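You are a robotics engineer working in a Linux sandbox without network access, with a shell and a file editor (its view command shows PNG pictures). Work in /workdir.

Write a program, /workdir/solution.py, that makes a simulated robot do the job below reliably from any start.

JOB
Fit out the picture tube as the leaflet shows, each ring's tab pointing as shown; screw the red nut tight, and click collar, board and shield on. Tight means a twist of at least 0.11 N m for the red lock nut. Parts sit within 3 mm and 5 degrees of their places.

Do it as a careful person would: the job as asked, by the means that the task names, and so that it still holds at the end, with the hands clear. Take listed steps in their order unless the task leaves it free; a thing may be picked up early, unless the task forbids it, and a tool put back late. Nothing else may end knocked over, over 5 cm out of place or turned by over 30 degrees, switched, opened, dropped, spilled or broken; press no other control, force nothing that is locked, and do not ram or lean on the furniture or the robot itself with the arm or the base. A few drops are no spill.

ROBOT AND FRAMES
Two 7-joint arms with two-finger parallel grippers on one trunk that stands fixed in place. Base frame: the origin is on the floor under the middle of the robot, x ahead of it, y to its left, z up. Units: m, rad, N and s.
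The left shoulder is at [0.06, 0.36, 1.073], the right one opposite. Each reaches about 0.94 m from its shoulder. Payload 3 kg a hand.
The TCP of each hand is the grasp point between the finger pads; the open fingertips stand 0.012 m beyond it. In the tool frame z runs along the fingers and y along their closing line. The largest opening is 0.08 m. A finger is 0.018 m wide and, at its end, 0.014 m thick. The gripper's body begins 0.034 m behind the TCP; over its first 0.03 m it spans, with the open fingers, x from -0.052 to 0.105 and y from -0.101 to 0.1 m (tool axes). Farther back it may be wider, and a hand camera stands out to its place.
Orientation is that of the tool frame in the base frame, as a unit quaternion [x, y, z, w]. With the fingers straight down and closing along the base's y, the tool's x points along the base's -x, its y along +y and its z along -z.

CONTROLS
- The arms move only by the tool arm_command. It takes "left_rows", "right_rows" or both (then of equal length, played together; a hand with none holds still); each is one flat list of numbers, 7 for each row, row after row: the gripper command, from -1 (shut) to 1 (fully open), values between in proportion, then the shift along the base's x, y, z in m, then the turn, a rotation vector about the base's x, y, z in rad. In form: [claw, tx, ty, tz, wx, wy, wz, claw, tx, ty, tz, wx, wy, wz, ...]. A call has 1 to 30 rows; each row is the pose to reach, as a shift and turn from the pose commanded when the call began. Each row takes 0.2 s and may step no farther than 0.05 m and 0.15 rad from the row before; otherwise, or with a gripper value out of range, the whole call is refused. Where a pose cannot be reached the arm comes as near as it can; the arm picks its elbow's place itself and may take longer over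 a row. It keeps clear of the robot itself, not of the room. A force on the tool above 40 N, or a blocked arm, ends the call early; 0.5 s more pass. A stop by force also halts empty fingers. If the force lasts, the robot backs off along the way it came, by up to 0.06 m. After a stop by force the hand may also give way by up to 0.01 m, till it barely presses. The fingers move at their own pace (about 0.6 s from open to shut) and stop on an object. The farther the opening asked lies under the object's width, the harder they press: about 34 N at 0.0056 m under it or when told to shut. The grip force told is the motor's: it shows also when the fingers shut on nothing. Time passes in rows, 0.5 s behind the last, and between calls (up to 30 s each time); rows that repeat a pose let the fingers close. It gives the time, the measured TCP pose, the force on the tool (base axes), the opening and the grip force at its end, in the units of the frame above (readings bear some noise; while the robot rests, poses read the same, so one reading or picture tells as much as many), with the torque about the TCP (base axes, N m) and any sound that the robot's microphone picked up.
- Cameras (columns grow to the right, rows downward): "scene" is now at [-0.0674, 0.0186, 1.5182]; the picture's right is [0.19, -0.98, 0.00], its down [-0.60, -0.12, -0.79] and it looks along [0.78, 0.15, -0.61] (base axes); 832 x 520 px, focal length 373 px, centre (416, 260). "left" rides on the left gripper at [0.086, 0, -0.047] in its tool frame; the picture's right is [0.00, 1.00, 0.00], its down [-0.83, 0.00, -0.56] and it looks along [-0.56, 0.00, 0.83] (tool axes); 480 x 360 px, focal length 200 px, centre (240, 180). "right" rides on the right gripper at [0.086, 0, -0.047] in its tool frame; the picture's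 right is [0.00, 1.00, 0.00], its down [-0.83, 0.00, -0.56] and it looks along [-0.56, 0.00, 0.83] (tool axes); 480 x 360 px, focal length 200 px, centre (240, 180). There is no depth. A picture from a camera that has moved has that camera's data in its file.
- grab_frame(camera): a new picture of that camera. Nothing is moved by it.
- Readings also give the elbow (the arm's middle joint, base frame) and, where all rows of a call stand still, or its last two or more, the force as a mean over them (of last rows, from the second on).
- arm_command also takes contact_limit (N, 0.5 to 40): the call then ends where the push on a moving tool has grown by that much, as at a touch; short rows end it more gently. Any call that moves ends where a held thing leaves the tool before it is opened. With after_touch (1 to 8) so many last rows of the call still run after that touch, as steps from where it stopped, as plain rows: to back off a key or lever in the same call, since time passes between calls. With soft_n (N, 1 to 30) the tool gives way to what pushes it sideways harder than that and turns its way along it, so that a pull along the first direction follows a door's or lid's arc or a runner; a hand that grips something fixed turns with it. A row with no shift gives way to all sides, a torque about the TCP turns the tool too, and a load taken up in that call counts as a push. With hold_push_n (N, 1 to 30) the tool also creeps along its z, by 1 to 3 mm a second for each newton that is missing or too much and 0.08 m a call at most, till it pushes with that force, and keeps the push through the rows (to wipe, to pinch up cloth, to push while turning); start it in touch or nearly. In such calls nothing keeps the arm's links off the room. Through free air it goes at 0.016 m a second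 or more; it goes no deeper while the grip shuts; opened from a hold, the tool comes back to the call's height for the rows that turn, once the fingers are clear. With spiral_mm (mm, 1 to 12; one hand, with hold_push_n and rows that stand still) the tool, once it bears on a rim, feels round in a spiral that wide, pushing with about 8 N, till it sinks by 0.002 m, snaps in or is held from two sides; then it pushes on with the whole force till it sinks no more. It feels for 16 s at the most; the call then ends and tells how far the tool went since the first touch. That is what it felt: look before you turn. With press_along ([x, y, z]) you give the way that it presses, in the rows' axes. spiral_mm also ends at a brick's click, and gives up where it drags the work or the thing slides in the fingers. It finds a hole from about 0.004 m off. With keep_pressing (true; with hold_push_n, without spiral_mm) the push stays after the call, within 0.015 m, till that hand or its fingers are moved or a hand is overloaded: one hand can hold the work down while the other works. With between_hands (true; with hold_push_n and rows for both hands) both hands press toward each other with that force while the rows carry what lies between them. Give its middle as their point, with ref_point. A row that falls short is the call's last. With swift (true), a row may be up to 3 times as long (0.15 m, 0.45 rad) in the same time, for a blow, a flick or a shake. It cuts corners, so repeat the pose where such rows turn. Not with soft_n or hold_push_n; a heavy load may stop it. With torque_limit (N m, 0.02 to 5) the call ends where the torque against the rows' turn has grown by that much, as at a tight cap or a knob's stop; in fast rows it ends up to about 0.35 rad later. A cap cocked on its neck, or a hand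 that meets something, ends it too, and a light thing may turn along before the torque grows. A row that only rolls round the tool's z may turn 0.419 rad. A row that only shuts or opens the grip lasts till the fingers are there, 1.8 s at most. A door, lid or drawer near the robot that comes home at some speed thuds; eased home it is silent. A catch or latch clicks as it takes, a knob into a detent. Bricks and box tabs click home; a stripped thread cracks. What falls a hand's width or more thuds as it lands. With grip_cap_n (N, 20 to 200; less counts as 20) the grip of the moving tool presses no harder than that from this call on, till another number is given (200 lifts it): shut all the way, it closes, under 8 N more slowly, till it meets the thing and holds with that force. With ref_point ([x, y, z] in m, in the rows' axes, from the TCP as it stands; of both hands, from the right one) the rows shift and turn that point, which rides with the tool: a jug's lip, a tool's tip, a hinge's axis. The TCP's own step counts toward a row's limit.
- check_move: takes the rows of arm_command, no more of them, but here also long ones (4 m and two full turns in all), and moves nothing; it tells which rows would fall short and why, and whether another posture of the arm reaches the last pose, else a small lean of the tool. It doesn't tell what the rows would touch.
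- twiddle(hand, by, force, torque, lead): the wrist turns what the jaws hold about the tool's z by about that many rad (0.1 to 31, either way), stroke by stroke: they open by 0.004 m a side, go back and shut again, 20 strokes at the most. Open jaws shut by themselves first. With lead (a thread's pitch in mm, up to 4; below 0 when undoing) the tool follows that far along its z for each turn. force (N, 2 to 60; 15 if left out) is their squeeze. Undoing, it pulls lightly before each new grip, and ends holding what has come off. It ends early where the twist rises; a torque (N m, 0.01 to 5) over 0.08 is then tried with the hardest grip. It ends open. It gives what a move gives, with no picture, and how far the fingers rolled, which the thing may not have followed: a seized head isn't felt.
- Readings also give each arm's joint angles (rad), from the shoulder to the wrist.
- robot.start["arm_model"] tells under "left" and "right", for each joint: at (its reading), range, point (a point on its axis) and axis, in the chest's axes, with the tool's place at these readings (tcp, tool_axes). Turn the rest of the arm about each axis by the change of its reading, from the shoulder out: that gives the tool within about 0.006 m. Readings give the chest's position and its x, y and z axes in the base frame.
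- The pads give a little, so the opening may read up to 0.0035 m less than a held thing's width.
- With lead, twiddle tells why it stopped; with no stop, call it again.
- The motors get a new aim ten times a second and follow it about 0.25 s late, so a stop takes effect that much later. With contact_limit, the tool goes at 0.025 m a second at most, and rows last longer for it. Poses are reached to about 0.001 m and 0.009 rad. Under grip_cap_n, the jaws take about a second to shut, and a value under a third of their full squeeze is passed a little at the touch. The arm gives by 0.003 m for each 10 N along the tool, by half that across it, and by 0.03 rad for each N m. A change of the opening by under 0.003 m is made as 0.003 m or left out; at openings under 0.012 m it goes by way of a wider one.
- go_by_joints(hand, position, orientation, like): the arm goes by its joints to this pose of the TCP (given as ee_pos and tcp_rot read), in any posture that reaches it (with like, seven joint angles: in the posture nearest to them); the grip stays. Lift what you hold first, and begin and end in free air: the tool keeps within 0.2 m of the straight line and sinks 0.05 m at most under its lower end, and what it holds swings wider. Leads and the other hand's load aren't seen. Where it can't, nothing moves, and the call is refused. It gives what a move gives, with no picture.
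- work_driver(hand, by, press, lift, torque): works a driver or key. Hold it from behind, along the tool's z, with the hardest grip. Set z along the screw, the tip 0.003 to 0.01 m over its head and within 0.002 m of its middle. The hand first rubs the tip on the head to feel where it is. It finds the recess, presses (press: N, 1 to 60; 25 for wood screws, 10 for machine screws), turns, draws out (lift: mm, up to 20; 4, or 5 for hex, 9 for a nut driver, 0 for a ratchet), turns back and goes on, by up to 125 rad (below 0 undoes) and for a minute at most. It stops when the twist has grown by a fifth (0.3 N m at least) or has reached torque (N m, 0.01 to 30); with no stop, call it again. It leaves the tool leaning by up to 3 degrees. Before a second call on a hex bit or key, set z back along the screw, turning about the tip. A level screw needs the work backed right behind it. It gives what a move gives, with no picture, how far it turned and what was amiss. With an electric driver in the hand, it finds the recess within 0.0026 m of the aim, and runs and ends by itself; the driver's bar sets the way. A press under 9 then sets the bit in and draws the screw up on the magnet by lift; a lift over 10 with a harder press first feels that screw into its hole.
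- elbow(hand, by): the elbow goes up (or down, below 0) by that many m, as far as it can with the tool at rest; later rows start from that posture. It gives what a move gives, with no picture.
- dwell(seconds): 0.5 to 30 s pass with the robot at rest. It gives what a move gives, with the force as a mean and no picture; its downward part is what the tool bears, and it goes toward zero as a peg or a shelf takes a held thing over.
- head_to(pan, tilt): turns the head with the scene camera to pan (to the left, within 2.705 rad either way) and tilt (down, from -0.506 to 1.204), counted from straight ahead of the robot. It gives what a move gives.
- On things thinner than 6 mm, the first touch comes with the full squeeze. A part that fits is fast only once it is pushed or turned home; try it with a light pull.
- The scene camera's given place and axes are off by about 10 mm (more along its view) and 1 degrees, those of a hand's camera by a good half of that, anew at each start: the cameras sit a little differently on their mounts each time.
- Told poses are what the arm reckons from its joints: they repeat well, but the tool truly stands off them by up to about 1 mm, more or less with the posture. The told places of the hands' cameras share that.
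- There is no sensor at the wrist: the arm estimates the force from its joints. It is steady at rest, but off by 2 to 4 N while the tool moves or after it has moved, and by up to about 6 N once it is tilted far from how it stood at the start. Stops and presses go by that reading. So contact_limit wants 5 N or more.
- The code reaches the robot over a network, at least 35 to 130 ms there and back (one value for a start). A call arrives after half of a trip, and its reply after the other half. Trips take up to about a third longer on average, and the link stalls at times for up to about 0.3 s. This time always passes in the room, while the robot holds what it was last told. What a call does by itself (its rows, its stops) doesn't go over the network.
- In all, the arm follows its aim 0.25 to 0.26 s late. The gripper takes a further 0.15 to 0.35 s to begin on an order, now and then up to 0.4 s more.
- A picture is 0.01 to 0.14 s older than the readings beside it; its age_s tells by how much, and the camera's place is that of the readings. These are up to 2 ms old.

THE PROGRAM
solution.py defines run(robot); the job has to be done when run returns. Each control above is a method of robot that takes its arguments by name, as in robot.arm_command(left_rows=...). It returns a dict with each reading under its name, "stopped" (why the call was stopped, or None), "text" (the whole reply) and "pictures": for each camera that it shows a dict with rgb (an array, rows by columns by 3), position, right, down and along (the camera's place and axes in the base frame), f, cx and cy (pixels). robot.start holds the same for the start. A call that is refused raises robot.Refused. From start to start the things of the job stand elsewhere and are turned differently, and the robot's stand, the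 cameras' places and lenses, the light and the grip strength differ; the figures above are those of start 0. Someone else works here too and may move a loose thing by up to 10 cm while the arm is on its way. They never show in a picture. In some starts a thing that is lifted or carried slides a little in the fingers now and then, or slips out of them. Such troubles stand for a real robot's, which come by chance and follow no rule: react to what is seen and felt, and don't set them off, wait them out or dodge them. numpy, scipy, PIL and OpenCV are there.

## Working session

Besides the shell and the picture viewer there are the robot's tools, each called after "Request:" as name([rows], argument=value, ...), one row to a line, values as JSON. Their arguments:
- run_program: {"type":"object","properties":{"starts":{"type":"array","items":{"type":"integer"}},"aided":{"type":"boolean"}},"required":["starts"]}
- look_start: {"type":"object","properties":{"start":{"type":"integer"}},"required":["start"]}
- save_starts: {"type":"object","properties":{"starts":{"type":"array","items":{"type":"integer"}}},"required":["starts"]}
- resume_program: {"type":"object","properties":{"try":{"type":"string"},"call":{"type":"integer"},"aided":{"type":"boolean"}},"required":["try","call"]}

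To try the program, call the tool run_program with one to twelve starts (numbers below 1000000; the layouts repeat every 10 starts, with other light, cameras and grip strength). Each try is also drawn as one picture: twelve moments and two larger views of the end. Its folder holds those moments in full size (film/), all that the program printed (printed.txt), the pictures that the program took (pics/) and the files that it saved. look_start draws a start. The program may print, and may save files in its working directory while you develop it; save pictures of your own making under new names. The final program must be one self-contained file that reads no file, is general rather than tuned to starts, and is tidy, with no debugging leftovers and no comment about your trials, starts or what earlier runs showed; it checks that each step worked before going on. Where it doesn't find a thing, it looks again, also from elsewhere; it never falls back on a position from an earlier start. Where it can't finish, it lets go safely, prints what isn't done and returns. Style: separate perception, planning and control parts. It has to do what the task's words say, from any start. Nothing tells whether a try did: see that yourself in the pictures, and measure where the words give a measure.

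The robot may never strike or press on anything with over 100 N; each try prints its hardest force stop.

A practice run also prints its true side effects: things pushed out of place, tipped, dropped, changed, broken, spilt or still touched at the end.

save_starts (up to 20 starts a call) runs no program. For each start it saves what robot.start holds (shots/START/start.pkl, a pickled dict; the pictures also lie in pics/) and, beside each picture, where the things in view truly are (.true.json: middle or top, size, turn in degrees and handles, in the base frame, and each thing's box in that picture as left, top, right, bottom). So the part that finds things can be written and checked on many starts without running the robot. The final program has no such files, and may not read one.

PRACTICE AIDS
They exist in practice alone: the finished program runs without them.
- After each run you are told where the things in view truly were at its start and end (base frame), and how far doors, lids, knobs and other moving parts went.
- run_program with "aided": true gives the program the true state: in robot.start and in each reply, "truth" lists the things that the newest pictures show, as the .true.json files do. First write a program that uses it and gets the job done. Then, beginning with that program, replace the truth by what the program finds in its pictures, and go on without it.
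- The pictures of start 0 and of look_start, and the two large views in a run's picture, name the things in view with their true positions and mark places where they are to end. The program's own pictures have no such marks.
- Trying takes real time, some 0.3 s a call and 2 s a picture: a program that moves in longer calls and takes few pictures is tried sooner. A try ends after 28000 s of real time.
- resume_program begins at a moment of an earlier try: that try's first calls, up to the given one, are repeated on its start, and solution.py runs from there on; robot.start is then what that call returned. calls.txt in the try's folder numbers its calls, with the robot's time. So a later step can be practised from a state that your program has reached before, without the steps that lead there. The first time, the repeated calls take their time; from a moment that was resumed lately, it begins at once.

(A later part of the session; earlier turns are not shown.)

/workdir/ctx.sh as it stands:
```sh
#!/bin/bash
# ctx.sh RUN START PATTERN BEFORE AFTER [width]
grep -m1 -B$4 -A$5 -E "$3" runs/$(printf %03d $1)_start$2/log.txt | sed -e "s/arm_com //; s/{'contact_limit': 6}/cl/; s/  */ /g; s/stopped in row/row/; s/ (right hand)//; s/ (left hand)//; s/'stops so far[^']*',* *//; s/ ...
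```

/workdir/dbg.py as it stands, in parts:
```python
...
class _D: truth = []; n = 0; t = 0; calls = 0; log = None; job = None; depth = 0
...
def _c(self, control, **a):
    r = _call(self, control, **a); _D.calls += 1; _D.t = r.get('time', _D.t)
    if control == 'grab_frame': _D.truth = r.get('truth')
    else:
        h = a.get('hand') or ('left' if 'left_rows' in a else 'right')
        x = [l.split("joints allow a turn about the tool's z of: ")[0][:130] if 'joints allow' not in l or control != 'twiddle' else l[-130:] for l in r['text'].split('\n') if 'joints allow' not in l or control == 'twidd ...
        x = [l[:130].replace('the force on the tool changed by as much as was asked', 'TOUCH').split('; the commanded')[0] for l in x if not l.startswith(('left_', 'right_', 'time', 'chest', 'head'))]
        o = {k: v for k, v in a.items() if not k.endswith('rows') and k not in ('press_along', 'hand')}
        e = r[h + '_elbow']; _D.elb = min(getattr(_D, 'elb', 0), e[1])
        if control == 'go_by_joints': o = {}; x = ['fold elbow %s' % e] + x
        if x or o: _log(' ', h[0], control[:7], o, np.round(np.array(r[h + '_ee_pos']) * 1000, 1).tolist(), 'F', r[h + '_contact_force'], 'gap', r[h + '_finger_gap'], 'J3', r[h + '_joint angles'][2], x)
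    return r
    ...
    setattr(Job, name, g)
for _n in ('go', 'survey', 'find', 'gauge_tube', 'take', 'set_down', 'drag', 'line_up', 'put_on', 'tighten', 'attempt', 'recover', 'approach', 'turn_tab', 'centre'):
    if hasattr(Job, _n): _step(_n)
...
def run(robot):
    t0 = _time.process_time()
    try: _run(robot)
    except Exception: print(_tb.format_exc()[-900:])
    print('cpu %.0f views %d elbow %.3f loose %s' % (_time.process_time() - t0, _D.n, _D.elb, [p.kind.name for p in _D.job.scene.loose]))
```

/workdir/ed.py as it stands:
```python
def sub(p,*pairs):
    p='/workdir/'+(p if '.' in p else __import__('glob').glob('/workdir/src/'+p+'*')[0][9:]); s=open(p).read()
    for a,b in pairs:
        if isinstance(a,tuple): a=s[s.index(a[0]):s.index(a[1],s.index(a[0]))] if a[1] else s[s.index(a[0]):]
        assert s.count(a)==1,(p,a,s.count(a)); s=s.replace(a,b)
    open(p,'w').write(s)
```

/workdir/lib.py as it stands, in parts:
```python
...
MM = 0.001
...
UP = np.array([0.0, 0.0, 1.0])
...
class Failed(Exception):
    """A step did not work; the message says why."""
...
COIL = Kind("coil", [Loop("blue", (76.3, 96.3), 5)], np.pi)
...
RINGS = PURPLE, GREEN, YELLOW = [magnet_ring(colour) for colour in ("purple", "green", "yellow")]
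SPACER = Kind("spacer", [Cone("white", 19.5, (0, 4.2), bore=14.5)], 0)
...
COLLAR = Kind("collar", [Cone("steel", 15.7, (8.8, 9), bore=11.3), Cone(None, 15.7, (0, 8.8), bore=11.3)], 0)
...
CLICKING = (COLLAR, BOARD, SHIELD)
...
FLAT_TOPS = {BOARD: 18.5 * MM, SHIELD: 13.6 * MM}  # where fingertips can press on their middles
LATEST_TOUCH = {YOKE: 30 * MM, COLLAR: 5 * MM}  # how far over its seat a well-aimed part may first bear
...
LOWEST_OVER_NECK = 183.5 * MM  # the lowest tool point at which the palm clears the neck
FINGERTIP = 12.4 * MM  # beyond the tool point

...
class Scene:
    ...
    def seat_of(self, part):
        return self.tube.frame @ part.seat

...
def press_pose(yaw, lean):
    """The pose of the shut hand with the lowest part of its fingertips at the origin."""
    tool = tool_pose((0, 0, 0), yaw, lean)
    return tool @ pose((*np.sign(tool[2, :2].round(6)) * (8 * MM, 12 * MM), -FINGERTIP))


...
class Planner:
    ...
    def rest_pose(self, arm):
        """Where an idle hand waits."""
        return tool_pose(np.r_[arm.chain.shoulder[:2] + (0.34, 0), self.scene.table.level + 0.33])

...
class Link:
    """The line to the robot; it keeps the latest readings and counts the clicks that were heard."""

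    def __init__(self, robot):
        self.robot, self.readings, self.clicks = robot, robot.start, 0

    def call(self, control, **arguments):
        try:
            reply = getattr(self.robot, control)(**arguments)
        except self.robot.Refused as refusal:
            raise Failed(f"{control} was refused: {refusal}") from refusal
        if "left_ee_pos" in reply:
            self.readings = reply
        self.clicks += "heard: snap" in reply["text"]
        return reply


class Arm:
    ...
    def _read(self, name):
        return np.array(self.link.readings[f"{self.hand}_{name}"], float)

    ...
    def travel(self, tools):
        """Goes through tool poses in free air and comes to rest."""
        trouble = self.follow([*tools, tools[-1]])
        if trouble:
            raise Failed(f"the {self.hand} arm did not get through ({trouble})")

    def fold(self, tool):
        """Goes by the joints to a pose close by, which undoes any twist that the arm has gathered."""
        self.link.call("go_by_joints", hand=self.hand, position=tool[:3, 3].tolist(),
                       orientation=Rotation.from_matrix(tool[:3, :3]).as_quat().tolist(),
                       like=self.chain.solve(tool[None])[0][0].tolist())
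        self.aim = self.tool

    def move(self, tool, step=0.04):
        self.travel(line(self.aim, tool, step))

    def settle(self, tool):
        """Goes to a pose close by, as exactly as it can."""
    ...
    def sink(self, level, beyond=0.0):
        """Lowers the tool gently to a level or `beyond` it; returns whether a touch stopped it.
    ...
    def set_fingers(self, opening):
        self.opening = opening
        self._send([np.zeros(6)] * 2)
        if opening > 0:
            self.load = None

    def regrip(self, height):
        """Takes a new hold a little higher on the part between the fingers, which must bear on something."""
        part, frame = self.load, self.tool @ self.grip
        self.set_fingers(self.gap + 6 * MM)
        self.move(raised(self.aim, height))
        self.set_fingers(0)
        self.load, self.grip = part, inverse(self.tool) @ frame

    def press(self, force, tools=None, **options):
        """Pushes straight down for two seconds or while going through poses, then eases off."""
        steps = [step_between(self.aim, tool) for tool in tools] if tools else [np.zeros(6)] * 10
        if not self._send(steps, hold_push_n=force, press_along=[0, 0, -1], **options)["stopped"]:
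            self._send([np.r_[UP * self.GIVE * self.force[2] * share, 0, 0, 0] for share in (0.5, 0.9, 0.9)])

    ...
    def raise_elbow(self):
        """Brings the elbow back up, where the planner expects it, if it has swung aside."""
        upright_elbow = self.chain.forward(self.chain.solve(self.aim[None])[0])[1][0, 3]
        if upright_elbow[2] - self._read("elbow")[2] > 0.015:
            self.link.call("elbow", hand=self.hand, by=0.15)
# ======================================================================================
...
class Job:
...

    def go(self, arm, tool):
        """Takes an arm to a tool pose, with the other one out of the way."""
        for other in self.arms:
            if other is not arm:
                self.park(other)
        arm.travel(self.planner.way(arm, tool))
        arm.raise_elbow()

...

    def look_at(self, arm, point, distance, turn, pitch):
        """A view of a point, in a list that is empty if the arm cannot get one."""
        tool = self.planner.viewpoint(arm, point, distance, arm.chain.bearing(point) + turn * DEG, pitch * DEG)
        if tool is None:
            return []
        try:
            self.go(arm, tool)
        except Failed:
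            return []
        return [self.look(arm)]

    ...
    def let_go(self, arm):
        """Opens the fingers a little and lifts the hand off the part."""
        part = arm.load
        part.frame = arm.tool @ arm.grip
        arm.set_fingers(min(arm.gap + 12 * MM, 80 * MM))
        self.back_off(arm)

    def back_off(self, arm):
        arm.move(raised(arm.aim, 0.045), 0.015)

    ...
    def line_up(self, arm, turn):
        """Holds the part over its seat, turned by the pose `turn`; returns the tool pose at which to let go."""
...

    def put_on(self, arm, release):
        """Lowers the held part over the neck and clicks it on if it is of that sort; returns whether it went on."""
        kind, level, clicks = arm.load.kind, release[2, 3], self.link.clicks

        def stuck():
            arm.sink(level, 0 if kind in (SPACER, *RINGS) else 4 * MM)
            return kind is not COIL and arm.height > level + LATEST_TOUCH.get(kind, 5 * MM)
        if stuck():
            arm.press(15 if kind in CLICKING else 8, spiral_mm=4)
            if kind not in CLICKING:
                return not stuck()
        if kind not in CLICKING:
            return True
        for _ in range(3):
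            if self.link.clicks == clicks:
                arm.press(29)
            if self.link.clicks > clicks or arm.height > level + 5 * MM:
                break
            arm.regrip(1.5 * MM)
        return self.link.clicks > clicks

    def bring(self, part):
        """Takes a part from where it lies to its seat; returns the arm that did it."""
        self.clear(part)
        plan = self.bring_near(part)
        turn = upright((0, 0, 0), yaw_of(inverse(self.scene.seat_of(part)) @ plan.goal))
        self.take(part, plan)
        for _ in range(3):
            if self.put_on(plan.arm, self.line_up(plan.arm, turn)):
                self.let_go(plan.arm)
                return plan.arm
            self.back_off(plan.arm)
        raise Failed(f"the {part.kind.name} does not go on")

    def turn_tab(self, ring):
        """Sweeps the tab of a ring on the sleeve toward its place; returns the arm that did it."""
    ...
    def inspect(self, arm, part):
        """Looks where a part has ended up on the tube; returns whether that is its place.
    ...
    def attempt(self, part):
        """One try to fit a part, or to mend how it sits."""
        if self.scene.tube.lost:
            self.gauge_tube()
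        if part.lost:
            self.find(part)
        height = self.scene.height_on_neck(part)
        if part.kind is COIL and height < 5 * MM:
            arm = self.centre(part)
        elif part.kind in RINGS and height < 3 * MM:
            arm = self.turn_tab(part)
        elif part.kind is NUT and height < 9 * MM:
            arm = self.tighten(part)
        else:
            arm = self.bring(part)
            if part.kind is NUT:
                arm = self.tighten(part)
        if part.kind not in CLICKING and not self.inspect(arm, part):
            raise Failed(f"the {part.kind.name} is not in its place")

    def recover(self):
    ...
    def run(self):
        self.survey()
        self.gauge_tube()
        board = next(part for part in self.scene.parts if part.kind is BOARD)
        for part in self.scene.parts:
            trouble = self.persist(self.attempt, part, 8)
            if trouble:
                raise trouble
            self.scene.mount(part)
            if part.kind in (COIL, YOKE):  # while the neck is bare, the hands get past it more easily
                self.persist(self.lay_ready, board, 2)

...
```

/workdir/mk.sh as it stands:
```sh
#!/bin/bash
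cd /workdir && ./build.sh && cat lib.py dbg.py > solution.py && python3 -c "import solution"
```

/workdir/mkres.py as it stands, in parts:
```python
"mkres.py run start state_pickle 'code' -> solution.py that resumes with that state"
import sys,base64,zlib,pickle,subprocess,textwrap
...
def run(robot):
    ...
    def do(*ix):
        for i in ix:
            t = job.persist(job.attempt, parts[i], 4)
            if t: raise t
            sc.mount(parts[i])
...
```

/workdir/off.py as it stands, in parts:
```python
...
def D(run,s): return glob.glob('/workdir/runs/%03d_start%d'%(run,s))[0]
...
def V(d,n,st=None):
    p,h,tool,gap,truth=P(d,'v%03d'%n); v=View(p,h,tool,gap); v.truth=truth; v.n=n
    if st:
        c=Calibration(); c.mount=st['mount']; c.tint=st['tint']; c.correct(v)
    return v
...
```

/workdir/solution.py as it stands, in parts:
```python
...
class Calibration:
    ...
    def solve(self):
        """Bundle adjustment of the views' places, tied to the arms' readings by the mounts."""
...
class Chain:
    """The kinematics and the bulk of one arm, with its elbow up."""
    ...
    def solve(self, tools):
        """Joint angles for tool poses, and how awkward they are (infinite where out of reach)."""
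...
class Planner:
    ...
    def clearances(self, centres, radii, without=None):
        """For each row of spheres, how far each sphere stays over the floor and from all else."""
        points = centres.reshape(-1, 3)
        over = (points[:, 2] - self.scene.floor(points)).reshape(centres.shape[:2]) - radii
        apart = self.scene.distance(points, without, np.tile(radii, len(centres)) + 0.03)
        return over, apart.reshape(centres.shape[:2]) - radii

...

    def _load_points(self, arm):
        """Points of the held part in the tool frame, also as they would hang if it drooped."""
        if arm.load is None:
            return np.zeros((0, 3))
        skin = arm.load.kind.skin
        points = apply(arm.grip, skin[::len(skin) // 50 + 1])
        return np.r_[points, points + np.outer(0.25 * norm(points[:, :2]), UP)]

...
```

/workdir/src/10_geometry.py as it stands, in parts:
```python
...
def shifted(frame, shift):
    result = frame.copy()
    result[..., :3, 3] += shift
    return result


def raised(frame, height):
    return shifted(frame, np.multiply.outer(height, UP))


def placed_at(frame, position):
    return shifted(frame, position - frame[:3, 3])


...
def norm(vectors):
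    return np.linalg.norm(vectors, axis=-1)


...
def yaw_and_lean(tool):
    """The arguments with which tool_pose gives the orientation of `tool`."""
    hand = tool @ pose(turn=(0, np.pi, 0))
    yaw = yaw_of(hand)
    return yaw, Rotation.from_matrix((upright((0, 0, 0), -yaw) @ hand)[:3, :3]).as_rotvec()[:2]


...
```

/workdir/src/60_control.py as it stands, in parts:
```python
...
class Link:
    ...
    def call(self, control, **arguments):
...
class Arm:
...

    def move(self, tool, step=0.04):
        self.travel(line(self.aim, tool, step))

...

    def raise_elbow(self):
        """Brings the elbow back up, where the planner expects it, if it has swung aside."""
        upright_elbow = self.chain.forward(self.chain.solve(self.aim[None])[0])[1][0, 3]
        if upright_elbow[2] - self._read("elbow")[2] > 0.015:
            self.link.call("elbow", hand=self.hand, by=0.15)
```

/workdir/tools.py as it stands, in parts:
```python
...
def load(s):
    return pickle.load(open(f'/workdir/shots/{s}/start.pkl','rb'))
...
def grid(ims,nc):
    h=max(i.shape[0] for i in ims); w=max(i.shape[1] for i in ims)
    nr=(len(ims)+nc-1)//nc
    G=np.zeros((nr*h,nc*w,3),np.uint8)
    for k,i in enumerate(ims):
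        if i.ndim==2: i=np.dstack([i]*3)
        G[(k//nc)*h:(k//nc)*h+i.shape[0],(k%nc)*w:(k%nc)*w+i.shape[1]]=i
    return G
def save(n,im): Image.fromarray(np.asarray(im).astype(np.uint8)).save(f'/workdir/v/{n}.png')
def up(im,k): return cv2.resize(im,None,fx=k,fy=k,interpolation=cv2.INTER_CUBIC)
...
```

```bash
cd /workdir; awk '$1>=868 && $1<=1050' runs/025_start43/log.txt | cut -c1-230 | sed "s/arm_com //; s/  */ /g; s/{'contact_limit': 6}/cl/; s/stopped in row/row/; s/ (right hand)//; s/J3 [-0-9.]* //; s/the right tool went since the first touch/went/" | grep -v track_tube | tail -32; echo; grep -h "hold_push_n': 29" runs/02[235]_start*/log.txt | awk '{for(i=1;i<=NF;i++) if($i=="gap") g=$(i+1)} g>0.029 && g<0.032' | sed "s/arm_com //; s/  */ /g; s/J3 [-0-9.]* //; s/{'hold_push_n': 29}//" | cut -c1-90 | grep -v "70[45]\.[0-9], 4[34]"; python3 - <<'E'
from off import *
d=D(25,43)
save('a',grid([up(V(d,n).rgb[150:330,150:330],2) for n in (82,83,84,85)],4))
E
```

```text
 954 c490 r cl [673.8, -110.5, 880.2] F [0.3, -1.2, 1.5] gap 0.0455 ['row 11: TOUCH']
 959 c495 held_pose v95 collar [674.3, -109.1, 915.7] y-115 t1 d[-0.2 -0. -0.4 0. -0.5 -0. ] | 0.50/0.84 0.50/0.84
 959 c495 LINE_UP
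 963 c497 held_pose v96 collar [706.1, 44.6, 1086.8] y-116 t0 d[ 0.2 0. -0.2 0. -0.2 0. ] | 0.50/0.88 0.50/0.89
 966 c500 PUT_ON
 969 c501 r cl [705.0, 44.4, 1075.0] F [2.3, -1.0, -0.9] gap 0.0303 ['row 10: TOUCH']
 970 c502 r cl [705.6, 44.5, 1071.1] F [0.5, -1.3, 0.1] gap 0.0303 ['row 3: TOUCH']
 972 c503 r cl [705.5, 44.1, 1055.0] F [0.4, -1.2, 2.8] gap 0.0303 ['row 8: TOUCH']
 975 c504 r {'hold_push_n': 29} [705.2, 44.3, 1050.6] F [-1.7, -2.5, 28.9] gap 0.0303 []
 983 c509 r {'hold_push_n': 29} [705.3, 44.3, 1050.5] F [-0.6, -0.3, 28.8] gap 0.0303 []
 990 c514 r {'hold_push_n': 29} [705.3, 44.4, 1050.5] F [0.8, 0.1, 29.7] gap 0.0303 []
 994 c517 r {} [705.4, 44.4, 1051.8] F [0.2, 0.0, 1.1] gap 0.0359 ['row 2: the held thing left the tool']
 994 c517 FAILED the right arm did not get through (row 2: the held thing left the tool; the commanded pose is now the measured one)
 994 c517 RECOVER
 996 c518 ATTEMPT collar
 996 c518 APPROACH collar
1003 c520 r go_by_j {} [400.0, -359.6, 1189.8] F [0.4, -0.6, 0.8] gap 0.0359 ['fold elbow [-0.0809, -0.3601, 1.368]']
1010 c524 confirm v98 collar [705.0, 44.1, 1086.6] y-116 t0 LOST | 0.50/0.11 0.50/0.10
1010 c524 FIND collar
1010 c525 fitted_pose v99 collar [705.2, 43.8, 1042.7] y-175 t1 off[-0.1 -0.9 2.6 0.4 -0.1 0. ] | 0.32/0.61 0.29/0.62 0.30/0.63 0.10/0.22
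1015 c527 fitted_pose v100 collar [704.7, 43.6, 1041.9] y-175 t0 off[ 0.5 0.3 1.8 -0.1 0.3 0. ] | 0.35/0.69 0.35/0.69 0.35/0.30 0.21/0.28
1023 c531 confirm v102 collar [705.1, 44.1, 1042.2] y-174 t0 | 0.50/0.82 0.50/0.80 0.50/0.77 0.50/0.77
1023 c531 TAKE collar left yaw 180 lean 0 cost 0.5 goal [0.704, 0.044, 1.04]
1028 c534 l cl [705.4, 44.0, 1057.1] F [0.3, 0.6, -1.5] gap 0.0459 []
1032 c538 held_pose v103 collar [704.9, 43.9, 1088.6] y-175 t0 d[ 0.3 -0. 0.3 0. 0. -0. ] | 0.50/0.85 0.50/0.85
1032 c538 LINE_UP
1033 c540 held_pose v104 collar [704.7, 43.9, 1085.7] y-176 t0 d[-0.1 0. 0.1 0. 0.1 0. ] | 0.50/0.79 0.50/0.78
1037 c543 PUT_ON
1040 c544 l cl [705.2, 43.7, 1056.8] F [-0.5, 0.2, -1.9] gap 0.03 ['row 16 (left hand): TOUCH']
1043 c545 l {'hold_push_n': 29} [705.1, 44.1, 1055.5] F [-6.8, 3.0, 29.2] gap 0.03 ['heard: snap']
1047 c548 ATTEMPT board
1047 c548 APPROACH board

 731 c377 l  [726.8, 157.9, 1054.7] F [-5.0, 0.8, 29.4] gap 0.0302 ['heard: snap', 'stops 
 679 c366 r  [703.6, 44.7, 1056.1] F [-1.8, -1.1, 27.9] gap 0.0303 ['heard: snap']
 533 c273 r  [691.4, 131.4, 1054.7] F [-7.0, -6.2, 28.5] gap 0.0307 ['heard: snap']
 569 c298 r  [618.3, -300.4, 1052.6] F [-9.5, -2.0, 30.0] gap 0.0306 ['heard: snap']
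 618 c326 l  [720.9, 168.8, 1052.9] F [-9.9, 2.8, 29.1] gap 0.0304 ['heard: snap']
 726 c361 l  [693.1, 165.6, 1056.0] F [-4.8, 3.4, 27.6] gap 0.0302 ['heard: snap']
 589 c289 l  [665.5, 206.4, 1055.6] F [-6.6, 2.5, 28.5] gap 0.0304 ['heard: snap']
 712 c367 l  [727.3, 157.7, 1052.3] F [-6.1, 1.2, 27.6] gap 0.0305 ['heard: snap']
 795 c395 l  [671.9, 165.4, 1054.8] F [-6.3, 2.0, 27.0] gap 0.0304 ['heard: snap']
 616 c299 r  [650.9, 147.9, 1055.4] F [-3.9, -3.7, 28.4] gap 0.03 ['heard: snap']
 546 c266 r  [617.4, -300.0, 1055.6] F [-7.8, -1.5, 29.8] gap 0.0304 ['heard: snap']
 681 c320 r  [671.4, 145.1, 1055.7] F [-3.3, -2.7, 28.9] gap 0.0304 ['heard: snap']
 708 c344 l  [727.5, 158.1, 1055.7] F [-10.3, 3.0, 28.6] gap 0.0302 ['heard: snap']
 776 c374 r  [706.0, 44.2, 1050.5] F [-1.3, -1.5, 29.1] gap 0.0303 []
 893 c405 r  [668.7, 165.4, 1055.2] F [-2.7, -3.3, 28.2] gap 0.03 ['heard: snap', 'stops s
 584 c262 r  [693.0, 132.1, 1055.1] F [-2.7, -2.2, 29.1] gap 0.0302 ['heard: snap']
 777 c381 r  [651.2, 149.3, 1052.0] F [-4.2, -3.1, 24.0] gap 0.0304 ['heard: snap']
 721 c323 l  [703.0, 203.7, 1054.7] F [-4.6, 2.7, 27.8] gap 0.0304 ['heard: snap']
 632 c306 l  [721.4, 168.0, 1054.4] F [-7.1, 0.9, 28.6] gap 0.0307 ['heard: snap']
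```

View /workdir/v/a.png

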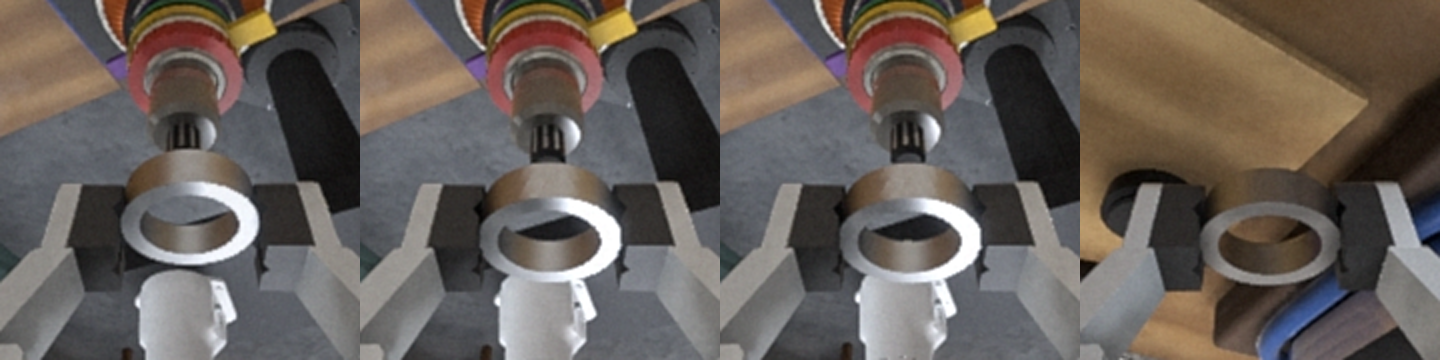

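```bash
cd /workdir; ./ctx.sh 25 46 "purple ring is not" 16 16 200 | grep -v track_tube; for k in board shield; do echo $k; for f in runs/025_start4[2-689]/log.txt; do awk "/ATTEMPT $k/{on=1} /ATTEMPT/&&!/$k/{on=0} on&&/PUT_ON/{p=1} /LINE_UP|ATTEMPT/{p=0} on&&p" $f | grep -o "\(spiral_mm': 4\|push_n': 29\|limit': 6\)} \[[^]]*\]\|snap" | sed "s/.*\(spiral\|push\|limit\).*, \([0-9.]*\)\]/\1 \2/" | tr '\n' ' '; echo; done; done
```

```text
 326 c181 APPROACH purple ring
 334 c185 confirm v60 purple ring [655.6, -37.8, 876.4] y-178 t0 | 0.62/0.90 0.63/0.92 0.46/0.89 0.46/0.87
 334 c185 TAKE purple ring left yaw 225 lean 18 cost 0.9 goal [0.652, 0.15, 1.004]
 342 c190 l cl [657.5, -36.4, 886.9] F [-1.6, 1.2, 0.1] gap 0.0562 J3 0.028 []
 346 c194 held_pose v61 purple ring [655.2, -38.5, 923.8] y-178 t1 d[ 0.1 0. 0.1 -0.1 -0.8 -0.1] | 0.86/0.85 0.82/0.85
 346 c194 LINE_UP
 351 c196 held_pose v62 purple ring [652.5, 149.8, 1086.2] y96 t1 d[-0.1 -0.2 0.1 0.5 1.1 -0.7] | 0.85/0.74 0.85/0.74
 354 c199 PUT_ON
 358 c200 l cl [653.5, 148.4, 1043.6] F [-1.5, -0.6, 0.0] gap 0.0414 J3 0.122 []
 361 c203 fitted_pose v63 purple ring [652.5, 150.4, 1003.1] y92 t0 off[ 0.2 0.4 -0.7 -0.1 -0.1 -3.8] | 0.80/0.84 0.83/0.85 0.81/0.80 0.61/0.49
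 364 c205 fitted_pose v64 purple ring [652.4, 150.5, 1004.5] y92 t0 off[ 0.4 0.3 0.8 -0.1 0.1 -3.3] | 0.84/0.79 0.81/0.79 0.79/0.79 0.82/0.78
 369 c207 fitted_pose v65 purple ring [652.7, 150.1, 1003.7] y92 t0 off[ 0.2 -0. -0.1 -0.1 -0. -3.1] | 0.80/0.81 0.80/0.81 0.80/0.81 0.01/0.17
 369 c207 FAILED the purple ring is not in its place
 369 c207 RECOVER
 372 c208 ATTEMPT purple ring
 372 c208 TURN_TAB purple ring
 380 c211 l cl [649.1, 185.9, 1014.3] F [-1.0, -0.3, 1.7] gap 0.0404 J3 0.11 []
 385 c215 fitted_pose v66 purple ring [652.7, 150.0, 1004.3] y95 t0 off[ 0.2 -0. 0.5 0. 0.1 -0.9] | 0.86/0.82 0.86/0.82 0.84/0.80 0.00/0.29
 385 c215 ATTEMPT spacer
 385 c215 APPROACH spacer
 393 c219 confirm v68 spacer [726.5, -102.2, 875.9] y-4 t0 | 0.89/0.92 0.91/0.92 0.81/0.95 0.82/0.96
 393 c219 TAKE spacer left yaw 210 lean 18 cost 0.7 goal [0.653, 0.15, 1.008]
 398 c222 l cl [723.6, -103.5, 887.0] F [-1.0, -0.1, 3.4] gap 0.053 J3 0.066 []
 402 c226 held_pose v69 spacer [726.9, -103.0, 923.3] y-4 t0 d[-1.2 -0. -0.7 -0.1 -0.3 -0. ] | 0.49/0.78 0.49/0.82
 402 c226 LINE_UP
 405 c228 held_pose v70 spacer [654.0, 149.8, 1085.7] y5 t1 d[-0. -0. -0.5 -0.1 -1.8 -0. ] | 0.43/0.74 0.48/0.72
 409 c231 PUT_ON
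board
limit 1082.8 push 1081.5 snap 
limit 1082.9 push 1081.5 snap 
limit 1082.7 push 1081.3 snap 
limit 1083.2 push 1081.8 snap 
limit 1083.3 push 1081.8 snap 
limit 1094.3 limit 1094.0 spiral 1086.6 push 1085.3 snap 
limit 1082.3 push 1081.3 snap 
shield
limit 1097.0 push 1095.4 snap 
limit 1099.8 limit 1097.4 push 1094.2 snap 
limit 1096.9 push 1095.5 snap 
limit 1096.9 push 1095.6 snap 
limit 1099.5 limit 1099.0 push 1095.2 snap 
limit 1096.6 push 1094.5 snap 
limit 1099.1 limit 1099.1 push 1091.5 push 1091.5 push 1091.6 snap 
```

```bash
cd /workdir; export OMP_NUM_THREADS=1; python3 - <<'E'
from ed import sub
sub('60',('and counts the clicks that were heard','and whether a click was heard'),
('self.robot, self.readings, self.clicks = robot, robot.start, 0','self.robot, self.readings, self.clicked = robot, robot.start, False'),
('self.clicks += "heard: snap"','self.clicked |= "heard: snap"'),
(('    def fold(','    def move('),''),
(('    def regrip(','    def press('),''),
('''        if upright_elbow[2] - self._read("elbow")[2] > 0.015:
''','''        if norm(upright_elbow - self._read("elbow")) > 0.035:
'''))
sub('70',(('    def go(self','    def look_at('),'''    def pass_to(self, arm, tool):
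        """Takes an arm to a tool pose in stages, so that its elbow has no time to swing out against a wall."""
        way = self.planner.way(arm, tool)
        for stage in np.array_split(np.array(way), len(way) // 15 + 1):
            arm.travel(stage)
            arm.raise_elbow()

    def go(self, arm, tool):
        """Takes an arm to a tool pose, with the other one out of the way."""
        for other in self.arms:
            if other is not arm:
                self.park(other)
        self.pass_to(arm, tool)

    def park(self, arm):
        """Swings an arm back to its own side, and then draws it in."""
        if not arm.parked:
            rest = self.planner.rest_pose(arm)
            self.pass_to(arm, shifted(rest, (0.13, 0, 0)))
            arm.move(rest)
            arm.parked = True

'''),
(('    def put_on(','    def bring('),'''    def put_on(self, arm, release):
        """Lowers the held part over the neck, and pushes if it is to click; returns whether it went on."""
        kind, level = arm.load.kind, release[2, 3]

        def stuck():
            arm.sink(level, 0 if kind in (SPACER, *RINGS) else 4 * MM)
            return kind is not COIL and arm.height > level + LATEST_TOUCH.get(kind, 5 * MM)
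        if stuck():
            arm.press(15 if kind in CLICKING else 8, spiral_mm=4)
            if kind not in CLICKING:
                return not stuck()
        if kind not in CLICKING:
            return True
        if not self.link.clicked:
            arm.press(29)
        return self.link.clicked or arm.height < level + 5 * MM

    def press_home(self, arm):
        """Lets go of a part that slides in the fingers instead of clicking, and pushes on its top."""
        part = arm.load
        part.frame = placed_at(arm.tool @ arm.grip, np.r_[(arm.tool @ arm.grip)[:2, 3], self.scene.seat_of(part)[2, 3]])
        yaw, lean = yaw_and_lean(arm.aim)
        top = part.frame[:3, 3] + UP * FLAT_TOPS.get(part.kind, part.kind.height)
        tool = shifted(press_pose(yaw, np.round(lean, 1)), top)
        arm.set_fingers(arm.gap + 12 * MM)
        arm.settle(raised(tool, 0.012))
        arm.set_fingers(PAST_NECK if part.kind is COLLAR else 0)
        arm.sink(tool[2, 3], 4 * MM)
        arm.press(30)
        self.back_off(arm)

'''),
('''            if self.put_on(plan.arm, self.line_up(plan.arm, turn)):
                self.let_go(plan.arm)
                return plan.arm
''','''            if self.put_on(plan.arm, self.line_up(plan.arm, turn)):
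                if part.kind in CLICKING and not self.link.clicked:
                    self.press_home(plan.arm)
                else:
                    self.let_go(plan.arm)
                return plan.arm
'''),
('''        """One try to fit a part, or to mend how it sits."""
''','''        """One try to fit a part, or to mend how it sits."""
        if part.kind in CLICKING and self.link.clicked:
            return
'''),
('''        if part.kind not in CLICKING and not self.inspect(arm, part):
            raise Failed(f"the {part.kind.name} is not in its place")
''','''        if part.kind in CLICKING and not self.link.clicked:
            part.lost = True
            raise Failed(f"the {part.kind.name} does not click")
        if part.kind not in CLICKING and not self.inspect(arm, part):
            raise Failed(f"the {part.kind.name} is not in its place")
'''),
('''        for part in self.scene.parts:
            trouble = ''','''        for part in self.scene.parts:
            self.link.clicked = False
            trouble = '''))
sub('20',('FINGERTIP = 12.4','PAST_NECK = 24.5 * MM  # the finger gap that lets the tips past the neck and onto the collar\nFINGERTIP = 12.4'))
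sub('mkres.py',("            t = job.persist","            job.link.clicked = False; t = job.persist"))
sub('dbg.py',("'turn_tab', 'centre')","'turn_tab', 'centre', 'press_home')"),
("if control == 'go_by_joints': o = {}; x = ['fold elbow %s' % e] + x","if control == 'elbow': o = {}; _D.elbows = getattr(_D, 'elbows', 0) + 1"),
("print('cpu %.0f views %d elbow %.3f loose %s' % (_time.process_time() - t0, _D.n, _D.elb,","print('cpu %.0f views %d elbow %.3f x%d loose %s' % (_time.process_time() - t0, _D.n, _D.elb, getattr(_D, 'elbows', 0),"),
("x = [l[:130].replace(","x = [l for l in x if not l.startswith('stops so far')]\n        x = [l[:130].replace("))
E
grep -n "def yaw_and_lean" -A8 src/10_geometry.py; python3 mkres.py 25 43 confirm080 'job.arms[0].parked=True; do(9,10,11)'; grep -n "^29[89]\|^30[01]" runs/025_start43/calls.txt | cut -c1-100; head -3 runs/025_start43/calls.txt | cut -c1-200
```

```text
85:def yaw_and_lean(tool):
86-    """The arguments with which tool_pose gives the orientation of `tool`."""
87-    hand = tool @ pose(turn=(0, np.pi, 0))
88-    yaw = yaw_of(hand)
89-    return yaw, Rotation.from_matrix((upright((0, 0, 0), -yaw) @ hand)[:3, :3]).as_rotvec()[:2]
90-
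91-
92-def spread(low, high, spacing):
93-    """The middles of equal pieces, about `spacing` long, of the range from low to high."""
298:298 651.6 s arm_command
299:299 651.6 s grab_frame
300:300 655.7 s arm_command
301:301 657.3 s go_by_joints
1 2.2 s arm_command
2 2.2 s grab_frame
3 5.1 s arm_command
```

Request:
resume_program(try="025_start43", call=305, aided=true)

```text
start 43: the program ran to its end; ended at 845 s after 103 calls; force stops 0; side effects: none; picture: runs/026_start43/film.png
truly, at the start (base frame, m): picture tube middle [0.705, 0.044, 0.968], turned -85.0 degrees; blue degaussing coil middle [0.786, 0.298, 0.865], turned 91.0 degrees; deflection yoke middle [0.94, 0.112, 0.902], turned 136.0 degrees; purple magnet ring middle [0.725, -0.12, 0.878], turned -90.0 degrees; white spacer middle [0.8, -0.12, 0.878], turned -90.0 degrees; green magnet ring middle [0.725, -0.187, 0.878], turned -90.0 degrees; white spacer middle [0.8, -0.187, 0.878], turned -90.0 degrees; yellow magnet ring middle [0.725, -0.253, 0.878], turned -90.0 degrees; white spacer middle [0.8, -0.253, 0.878], turned -90.0 degrees; red lock nut middle [0.8, -0.32, 0.88], turned 0.0 degrees; steel neck collar middle [0.732, -0.32, 0.88], turned 0.0 degrees; brown neck board middle [0.946, 0.4, 0.875], turned 87.0 degrees; tin shield middle [0.739, -0.389, 0.867], turned 86.0 degrees; ring board middle [0.745, -0.22, 0.869], turned -90.0 degrees; small spray bottle trigger middle [0.77, 0.519, 1.04], turned to -0.0 degrees (shut 0.0, open 20.0)
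truly, at the end (base frame, m): picture tube middle [0.705, 0.044, 0.968], turned -85.0 degrees; blue degaussing coil middle [0.705, 0.045, 0.887], turned 95.0 degrees; deflection yoke middle [0.704, 0.044, 0.999], turned -86.0 degrees; purple magnet ring middle [0.705, 0.051, 1.006], turned -178.0 degrees; white spacer middle [0.705, 0.044, 1.027], turned -94.0 degrees; green magnet ring middle [0.697, 0.044, 1.015], turned -89.0 degrees; white spacer middle [0.705, 0.044, 1.019], turned -84.0 degrees; yellow magnet ring middle [0.705, 0.037, 1.023], turned 2.0 degrees; white spacer middle [0.705, 0.044, 1.01], turned -93.0 degrees; red lock nut middle [0.705, 0.044, 1.034], turned -17.0 degrees; steel neck collar middle [0.705, 0.044, 1.045], turned 6.0 degrees; brown neck board middle [0.705, 0.044, 1.076], turned -85.0 degrees; tin shield middle [0.711, 0.045, 1.087], turned 95.0 degrees
truly, parts that move: small spray bottle trigger turns from 0 (shut) to 20 (open) degrees: -0 at the start, -0 to -0 on the way, -0 at the end
```

```bash
cd /workdir; cat runs/026_start43/log.txt | cut -c1-230 | sed "s/arm_com //; s/  */ /g; s/{'contact_limit': 6}/cl/; s/stopped in row/row/; s/ (right hand)//; s/the right tool went since the first touch/went/" | grep -v "track_tube\|held_pose\|confirm" | head -50; python3 mkres.py 25 44 held_pose097 'a=job.arms[1]; job.arms[0].parked=True; job.park(a); print(a.joints, a._read("elbow")); do(9,10,11); print(_D.elb,_D.elbows)'
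```

```text
 0 c0 ATTEMPT collar
 0 c0 APPROACH collar
 670 c5 TAKE collar right yaw 75 lean -10 cost 1.0 goal [0.705, 0.043, 1.04]
 676 c8 r cl [732.2, -322.1, 891.5] F [-0.4, 0.2, 2.1] gap 0.0459 J3 -0.094 []
 680 c12 LINE_UP
 686 c17 PUT_ON
 689 c18 r cl [704.4, 42.1, 1064.1] F [-0.2, 0.3, 1.7] gap 0.0303 J3 0.016 ['row 13: TOUCH']
 691 c19 r cl [704.5, 41.9, 1056.7] F [-0.7, -0.1, 2.2] gap 0.0303 J3 0.019 ['row 5: TOUCH']
 694 c20 r {'hold_push_n': 29} [704.3, 42.3, 1055.2] F [-3.0, -0.7, 29.1] gap 0.0303 J3 0.024 ['heard: snap']
 697 c23 ATTEMPT board
 697 c23 APPROACH board
 707 c29 TAKE board left yaw 90 lean 0 cost 1.6 goal [0.705, 0.043, 1.065]
 712 c32 l cl [813.8, 403.2, 876.0] F [0.1, 0.1, -1.5] gap 0.0795 J3 -0.079 []
 717 c36 LINE_UP
 729 c41 PUT_ON
 731 c42 l cl [704.7, 42.9, 1082.6] F [2.1, 1.2, -2.3] gap 0.0648 J3 0.468 ['row 7 (left hand): TOUCH']
 733 c43 l {'hold_push_n': 29} [705.0, 42.6, 1080.8] F [-1.8, 4.8, 29.1] gap 0.0648 J3 0.466 ['heard: snap']
 738 c46 ATTEMPT shield
 738 c46 APPROACH shield
 749 c52 r elbow {} [738.3, -390.8, 917.3] F [0.0, 1.5, 2.4] gap 0.0422 J3 -0.312 ['right hand out of reach, approached as far as the arm can: row 1']
 749 c53 TAKE shield right yaw 90 lean 18 cost 4.1 goal [0.677, 0.219, 0.861]
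 756 c58 r cl [738.4, -390.5, 875.9] F [-0.7, 0.2, 1.1] gap 0.0422 J3 -0.314 ['row 10: TOUCH']
 761 c63 SET_DOWN
 788 c68 r elbow {} [675.4, 217.3, 907.8] F [-2.0, -0.4, 0.6] gap 0.0274 J3 0.312 ['right hand out of reach, approached as far as the arm can: row 1']
 791 c71 r cl [676.2, 217.9, 877.6] F [-1.1, 0.4, 3.6] gap 0.0274 J3 0.3 ['row 10: TOUCH']
 796 c74 APPROACH shield
 812 c82 TAKE shield left yaw 180 lean 0 cost 1.4 goal [0.711, 0.044, 1.08]
 819 c87 l cl [676.6, 219.1, 876.4] F [0.6, -0.8, -1.2] gap 0.0518 J3 0.148 []
 823 c91 LINE_UP
 832 c96 PUT_ON
 834 c97 l cl [710.9, 44.8, 1097.5] F [-0.8, -0.6, -1.8] gap 0.0374 J3 0.155 ['row 7 (left hand): TOUCH']
 836 c98 l {'hold_push_n': 29} [711.3, 44.5, 1093.8] F [-4.6, 2.4, 29.6] gap 0.0374 J3 0.154 ['heard: snap']
```

Request:
resume_program(try="025_start44", call=374, aided=true)

```text
start 44: the program ran to its end; ended at 1023 s after 121 calls; force stops 0; side effects: none; picture: runs/027_start44/film.png
truly, at the start (base frame, m): picture tube middle [0.671, 0.167, 0.968], turned 105.0 degrees; blue degaussing coil middle [0.698, 0.436, 0.865], turned 12.0 degrees; deflection yoke middle [0.634, 0.42, 0.903], turned 89.0 degrees; purple magnet ring middle [0.685, -0.033, 0.878], turned -85.0 degrees; white spacer middle [0.76, -0.026, 0.878], turned -85.0 degrees; green magnet ring middle [0.691, -0.099, 0.878], turned -85.0 degrees; white spacer middle [0.766, -0.092, 0.878], turned -85.0 degrees; yellow magnet ring middle [0.697, -0.165, 0.878], turned -85.0 degrees; white spacer middle [0.772, -0.158, 0.878], turned -85.0 degrees; red lock nut middle [0.778, -0.225, 0.88], turned 5.0 degrees; steel neck collar middle [0.711, -0.231, 0.88], turned 5.0 degrees; brown neck board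 middle [0.931, 0.191, 0.871], turned 169.0 degrees; tin shield middle [0.621, -0.053, 0.875], turned 171.0 degrees; ring board middle [0.714, -0.13, 0.869], turned -85.0 degrees
truly, at the end (base frame, m): picture tube middle [0.671, 0.167, 0.968], turned 105.0 degrees; blue degaussing coil middle [0.672, 0.167, 0.887], turned -75.0 degrees; deflection yoke middle [0.671, 0.167, 0.999], turned 106.0 degrees; purple magnet ring middle [0.672, 0.16, 1.006], turned 16.0 degrees; white spacer middle [0.671, 0.167, 1.027], turned -89.0 degrees; green magnet ring middle [0.678, 0.169, 1.015], turned 105.0 degrees; yellow magnet ring middle [0.669, 0.174, 1.023], turned -165.0 degrees; red lock nut middle [0.67, 0.167, 1.034], turned 115.0 degrees; steel neck collar middle [0.671, 0.167, 1.045], turned -131.0 degrees; brown neck board middle [0.671, 0.167, 1.076], turned 105.0 degrees; tin shield middle [0.665, 0.165, 1.087], turned 104.0 degrees
truly, parts that move: small spray bottle trigger turns from 0 (shut) to 20 (open) degrees: -0 at the start, -0 to -0 on the way, -0 at the end; right door of the cupboard turns from 0 (shut) to 110 (open) degrees: 0 at the start, 0 to 0 on the way, 0 at the end
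[ 0.3 -0.7 -0.3  2.4 -0.2  1.4  0.2] [-0.1 -0.4  1.4]
836 go: the right arm did not get through (stopped in row 2 (right hand): the arm was blocked; the commanded pose is n
921 go: the right arm did not get through (stopped in row 5 (right hand): the arm was blocked; the commanded pose is n
928 go: the right arm did not get through (stopped in row 5 (right hand): the arm was blocked; the commanded pose is n
-0.4299 7
```

```bash
cd /workdir; grep -B2 -A3 "elbow\|blocked" runs/027_start44/log.txt | cut -c1-330 | sed "s/arm_com //; s/  */ /g; s/{'contact_limit': 6}/cl/; s/stopped in row/row/; s/ (right hand)//; s/the right tool went since the first touch/went/" | grep -v "track_tube\|held_pose\|confirm" | head -50; sed -n 375,384p runs/027_start44/calls.txt
```

```text
 833 c2 r elbow {} [530.1, -360.0, 1189.7] F [-0.7, 0.1, 0.1] gap 0.0421 J3 -0.356 ['right hand out of reach, approached as far as the arm can: row 1']
 834 c3 r {} [399.5, -360.0, 1189.2] F [0.4, 0.2, 1.5] gap 0.0421 J3 -0.251 ['the right forearm leant on something, up to 21 N']
 834 c3 ATTEMPT collar
 834 c3 APPROACH collar
 836 c4 r {} [401.7, -359.3, 1188.3] F [1.3, -0.7, 2.4] gap 0.0452 J3 -0.251 ['the right forearm leant on something, up to 26 N', 'row 2: the arm was blocked']
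 836 c4 FAILED the right arm did not get through (row 2: the arm was blocked; the commanded pose is now the measured one)
 836 c4 RECOVER
 837 c5 r {} [401.2, -359.6, 1229.2] F [2.2, 2.0, 1.7] gap 0.0452 J3 -0.237 ['the right forearm leant on something, up to 11 N']
 837 c5 ATTEMPT collar
--
 842 c9 FIND collar
 846 c11 r elbow {} [703.7, -231.4, 1028.6] F [-0.5, 0.8, 2.7] gap 0.0452 J3 -0.218 ['right hand out of reach, approached as far as the arm can: row 1']
 852 c15 find_things v4 tube [670, 168, 860]; collar [595, -150, 861]; board [801, 331, 859]; shield [620, -52, 867]; ring board [714, -130, 859]; yoke rest LOST; board rest LOST | 0.74/0.99 0.75/0.98 0.18/0.33 0.07/0.04 -0.00/0.08 0.03/0.03 0.07/0.17 0.04/0.36
 864 c20 l elbow {} [597.0, -149.4, 961.7] F [-1.2, -1.2, -0.8] gap 0.0449 J3 0.171 ['left hand out of reach, approached as far as the arm can: row 1']
 866 c23 FIND collar
 878 c30 find_things v8 tube [670, 168, 860]; collar [592, -243, 862]; board [801, 331, 859]; shield [620, -52, 867]; ring board [714, -130, 859]; yoke rest LOST; board rest LOST | 0.76/0.94 0.77/0.95 0.11/0.10 0.14/0.44 0.05/0.04
--
 915 c54 ATTEMPT board
 915 c54 APPROACH board
 920 c56 r elbow {} [529.4, -359.4, 1190.1] F [0.0, 1.1, 0.9] gap 0.0421 J3 -0.389 ['right hand out of reach, approached as far as the arm can: row 1']
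 921 c57 r {} [428.5, -359.2, 1188.9] F [-0.2, -0.6, 0.6] gap 0.0421 J3 -0.302 ['the right forearm leant on something, up to 33 N', 'row 5: the arm was blocked']
 921 c57 FAILED the right arm did not get through (row 5: the arm was blocked; the commanded pose is now the measured one)
 921 c57 RECOVER
 923 c58 r {} [427.9, -359.4, 1229.0] F [-0.5, -0.1, 0.1] gap 0.0421 J3 -0.284 ['the right forearm leant on something, up to 17 N']
 923 c58 ATTEMPT board
 923 c58 APPROACH board
 925 c60 r elbow {} [529.6, -359.7, 1189.0] F [-0.7, 1.9, 2.1] gap 0.0421 J3 -0.358 ['right hand out of reach, approached as far as the arm can: row 1']
 928 c61 r {} [413.0, -359.5, 1187.4] F [0.4, 0.9, 0.7] gap 0.0421 J3 -0.225 ['the right forearm leant on something, up to 59 N', 'hardest press of base, trunk or arm so far: 48 N', 'row 5: the arm was blocked']
 928 c61 FAILED the right arm did not get through (row 5: the arm was blocked; the commanded pose is now the measured one)
 928 c61 RECOVER
 930 c62 r {} [412.7, -359.3, 1227.5] F [-1.4, 1.1, 0.9] gap 0.0421 J3 -0.213 ['hardest press of base, trunk or arm so far: 48 N']
 930 c62 ATTEMPT board
--
 969 c86 l {} [640.3, 35.9, 1128.5] F [-2.1, -1.1, 1.0] gap 0.0519 J3 0.269 ['hardest press of base, trunk or arm so far: 48 N']
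 972 c87 l {} [619.7, -52.3, 967.6] F [0.9, -0.4, 0.3] gap 0.0519 J3 0.401 ['hardest press of base, trunk or arm so far: 48 N']
 973 c88 l elbow {} [619.8, -52.2, 967.7] F [0.9, -0.5, 0.4] gap 0.0519 J3 0.401 ['left hand out of reach, approached as far as the arm can: row 1', 'hardest press of base, trunk or arm so far: 48 N']
 975 c90 l {} [620.0, -52.5, 923.3] F [0.7, 0.3, 0.0] gap 0.0519 J3 0.288 ['hardest press of base, trunk or arm so far: 48 N']
 976 c91 l elbow {} [620.0, -52.4, 923.3] F [0.7, 0.2, 0.0] gap 0.0519 J3 0.288 ['left hand out of reach, approached as far as the arm can: row 1', 'hardest press of base, trunk or arm so far: 48 N']
 976 c92 TAKE shield left yaw 180 lean 0 cost 1.1 goal [0.665, 0.166, 1.079]
 978 c93 l {} [625.9, -47.7, 909.2] F [-0.7, 0.1, -0.5] gap 0.0519 J3 0.314 ['hardest press of base, trunk or arm so far: 48 N']
375 831.5 s arm_command
376 832.8 s elbow
377 834.4 s arm_command
378 835.5 s arm_command
379 837.1 s arm_command
380 840.2 s arm_command
381 840.3 s grab_frame
382 842.2 s arm_command
383 842.3 s grab_frame
384 845.1 s arm_command
```

```bash
cd /workdir; export OMP_NUM_THREADS=1; python3 - <<'E'
from ed import sub
sub('60',(('\n    def raise_elbow(',None),'\n\n'),
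('    def move(self, tool, step','''    def take_posture(self, joints):
        """Brings the arm into another posture with the tool where it is."""
        reply = self.link.call("go_by_joints", hand=self.hand, position=self.aim[:3, 3].tolist(),
                               orientation=Rotation.from_matrix(self.aim[:3, :3]).as_quat().tolist(),
                               like=joints.tolist())
        if reply["stopped"]:
            self.aim = self.tool

    def move(self, tool, step'''))
sub('54',('    def _load_points(','''    def untwisted(self, arm):
        """The posture with the elbow up, if the arm's elbow has swung aside and there is room to bring it back."""
        joints, strain = arm.chain.solve(arm.aim[None])
        path = np.linspace(arm.joints, joints[0], 5)
        spheres = arm.chain.spheres(path, arm.gap)
        room = np.minimum(*self.clearances(spheres, Chain.RADII))[:, :-1].min()
        swung = norm(spheres[0, -1] - spheres[-1, -1]) > 0.03
        return joints[0] if swung and room > 8 * MM and np.isfinite(strain[0]) and np.ptp(path, 0).max() < 1.2 else None

    def _load_points('''))
sub('70',(('    def pass_to(self','    def go(self'),'''    def untwist(self, arm):
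        joints = self.planner.untwisted(arm)
        if joints is not None:
            with contextlib.suppress(Failed):
                arm.take_posture(joints)

    def pass_to(self, arm, tool):
        """Takes an arm to a tool pose; an empty one goes in stages, between which its elbow is brought back up."""
        way = self.planner.way(arm, tool)
        if arm.load is not None:
            arm.travel(way)
            return
        self.untwist(arm)
        for stage in np.array_split(np.array(way), len(way) // 15 + 1):
            arm.travel(stage)
            self.untwist(arm)

'''))
sub('dbg.py',("if control == 'elbow':","if control == 'go_by_joints':"))
E
tail -12 src/60_control.py;  python3 mkres.py 25 44 held_pose097 'a=job.arms[1]; job.arms[0].parked=True; job.park(a); print(a.joints, a._read("elbow")); do(9,10,11); print(_D.elb,_D.elbows)'; sed -i 's/^def run(robot):\n    st, start/XX/' solution.py; sed -i "s/if control == 'go_by_joints': o = {};/if control == 'go_by_joints': o = {'e': e};/" solution.py
```

```text
        """Pushes straight down for two seconds or while going through poses, then eases off."""
        steps = [step_between(self.aim, tool) for tool in tools] if tools else [np.zeros(6)] * 10
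        if not self._send(steps, hold_push_n=force, press_along=[0, 0, -1], **options)["stopped"]:
            self._send([np.r_[UP * self.GIVE * self.force[2] * share, 0, 0, 0] for share in (0.5, 0.9, 0.9)])

    def twist(self, angle, torque):
        """Screws on what lies between the jaws; returns whether the torque was met."""
        reply = self.link.call("twiddle", hand=self.hand, by=angle, force=15, torque=torque, lead=1.0)
        self.aim, self.opening = self.tool, self.gap
        return "rose to the torque" in reply["text"]
```

Request:
resume_program(try="025_start44", call=374, aided=true)

```text
start 44: the program ran to its end; ended at 1011 s after 110 calls; force stops 0; side effects: none; picture: runs/028_start44/film.png
truly, at the start (base frame, m): picture tube middle [0.671, 0.167, 0.968], turned 105.0 degrees; blue degaussing coil middle [0.698, 0.436, 0.865], turned 12.0 degrees; deflection yoke middle [0.634, 0.42, 0.903], turned 89.0 degrees; purple magnet ring middle [0.685, -0.033, 0.878], turned -85.0 degrees; white spacer middle [0.76, -0.026, 0.878], turned -85.0 degrees; green magnet ring middle [0.691, -0.099, 0.878], turned -85.0 degrees; white spacer middle [0.766, -0.092, 0.878], turned -85.0 degrees; yellow magnet ring middle [0.697, -0.165, 0.878], turned -85.0 degrees; white spacer middle [0.772, -0.158, 0.878], turned -85.0 degrees; red lock nut middle [0.778, -0.225, 0.88], turned 5.0 degrees; steel neck collar middle [0.711, -0.231, 0.88], turned 5.0 degrees; brown neck board middle [0.931, 0.191, 0.871], turned 169.0 degrees; tin shield middle [0.621, -0.053, 0.875], turned 171.0 degrees; ring board middle [0.714, -0.13, 0.869], turned -85.0 degrees
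truly, at the end (base frame, m): picture tube middle [0.671, 0.167, 0.968], turned 105.0 degrees; blue degaussing coil middle [0.672, 0.167, 0.887], turned -75.0 degrees; deflection yoke middle [0.671, 0.167, 0.999], turned 106.0 degrees; purple magnet ring middle [0.672, 0.16, 1.006], turned 16.0 degrees; white spacer middle [0.671, 0.167, 1.027], turned -89.0 degrees; green magnet ring middle [0.677, 0.169, 1.015], turned 105.0 degrees; yellow magnet ring middle [0.669, 0.174, 1.023], turned -165.0 degrees; red lock nut middle [0.67, 0.167, 1.034], turned 115.0 degrees; steel neck collar middle [0.671, 0.167, 1.045], turned -145.0 degrees; brown neck board middle [0.671, 0.167, 1.076], turned 105.0 degrees; tin shield middle [0.665, 0.165, 1.087], turned 104.0 degrees
truly, parts that move: small spray bottle trigger turns from 0 (shut) to 20 (open) degrees: -0 at the start, -0 to -0 on the way, -0 at the end; right door of the cupboard turns from 0 (shut) to 110 (open) degrees: 0 at the start, 0 to 0 on the way, 0 at the end
[ 0.2 -0.7 -0.2  2.4 -0.1  1.4  0.1] [-0.1 -0.4  1.4]
-0.4019 6
```

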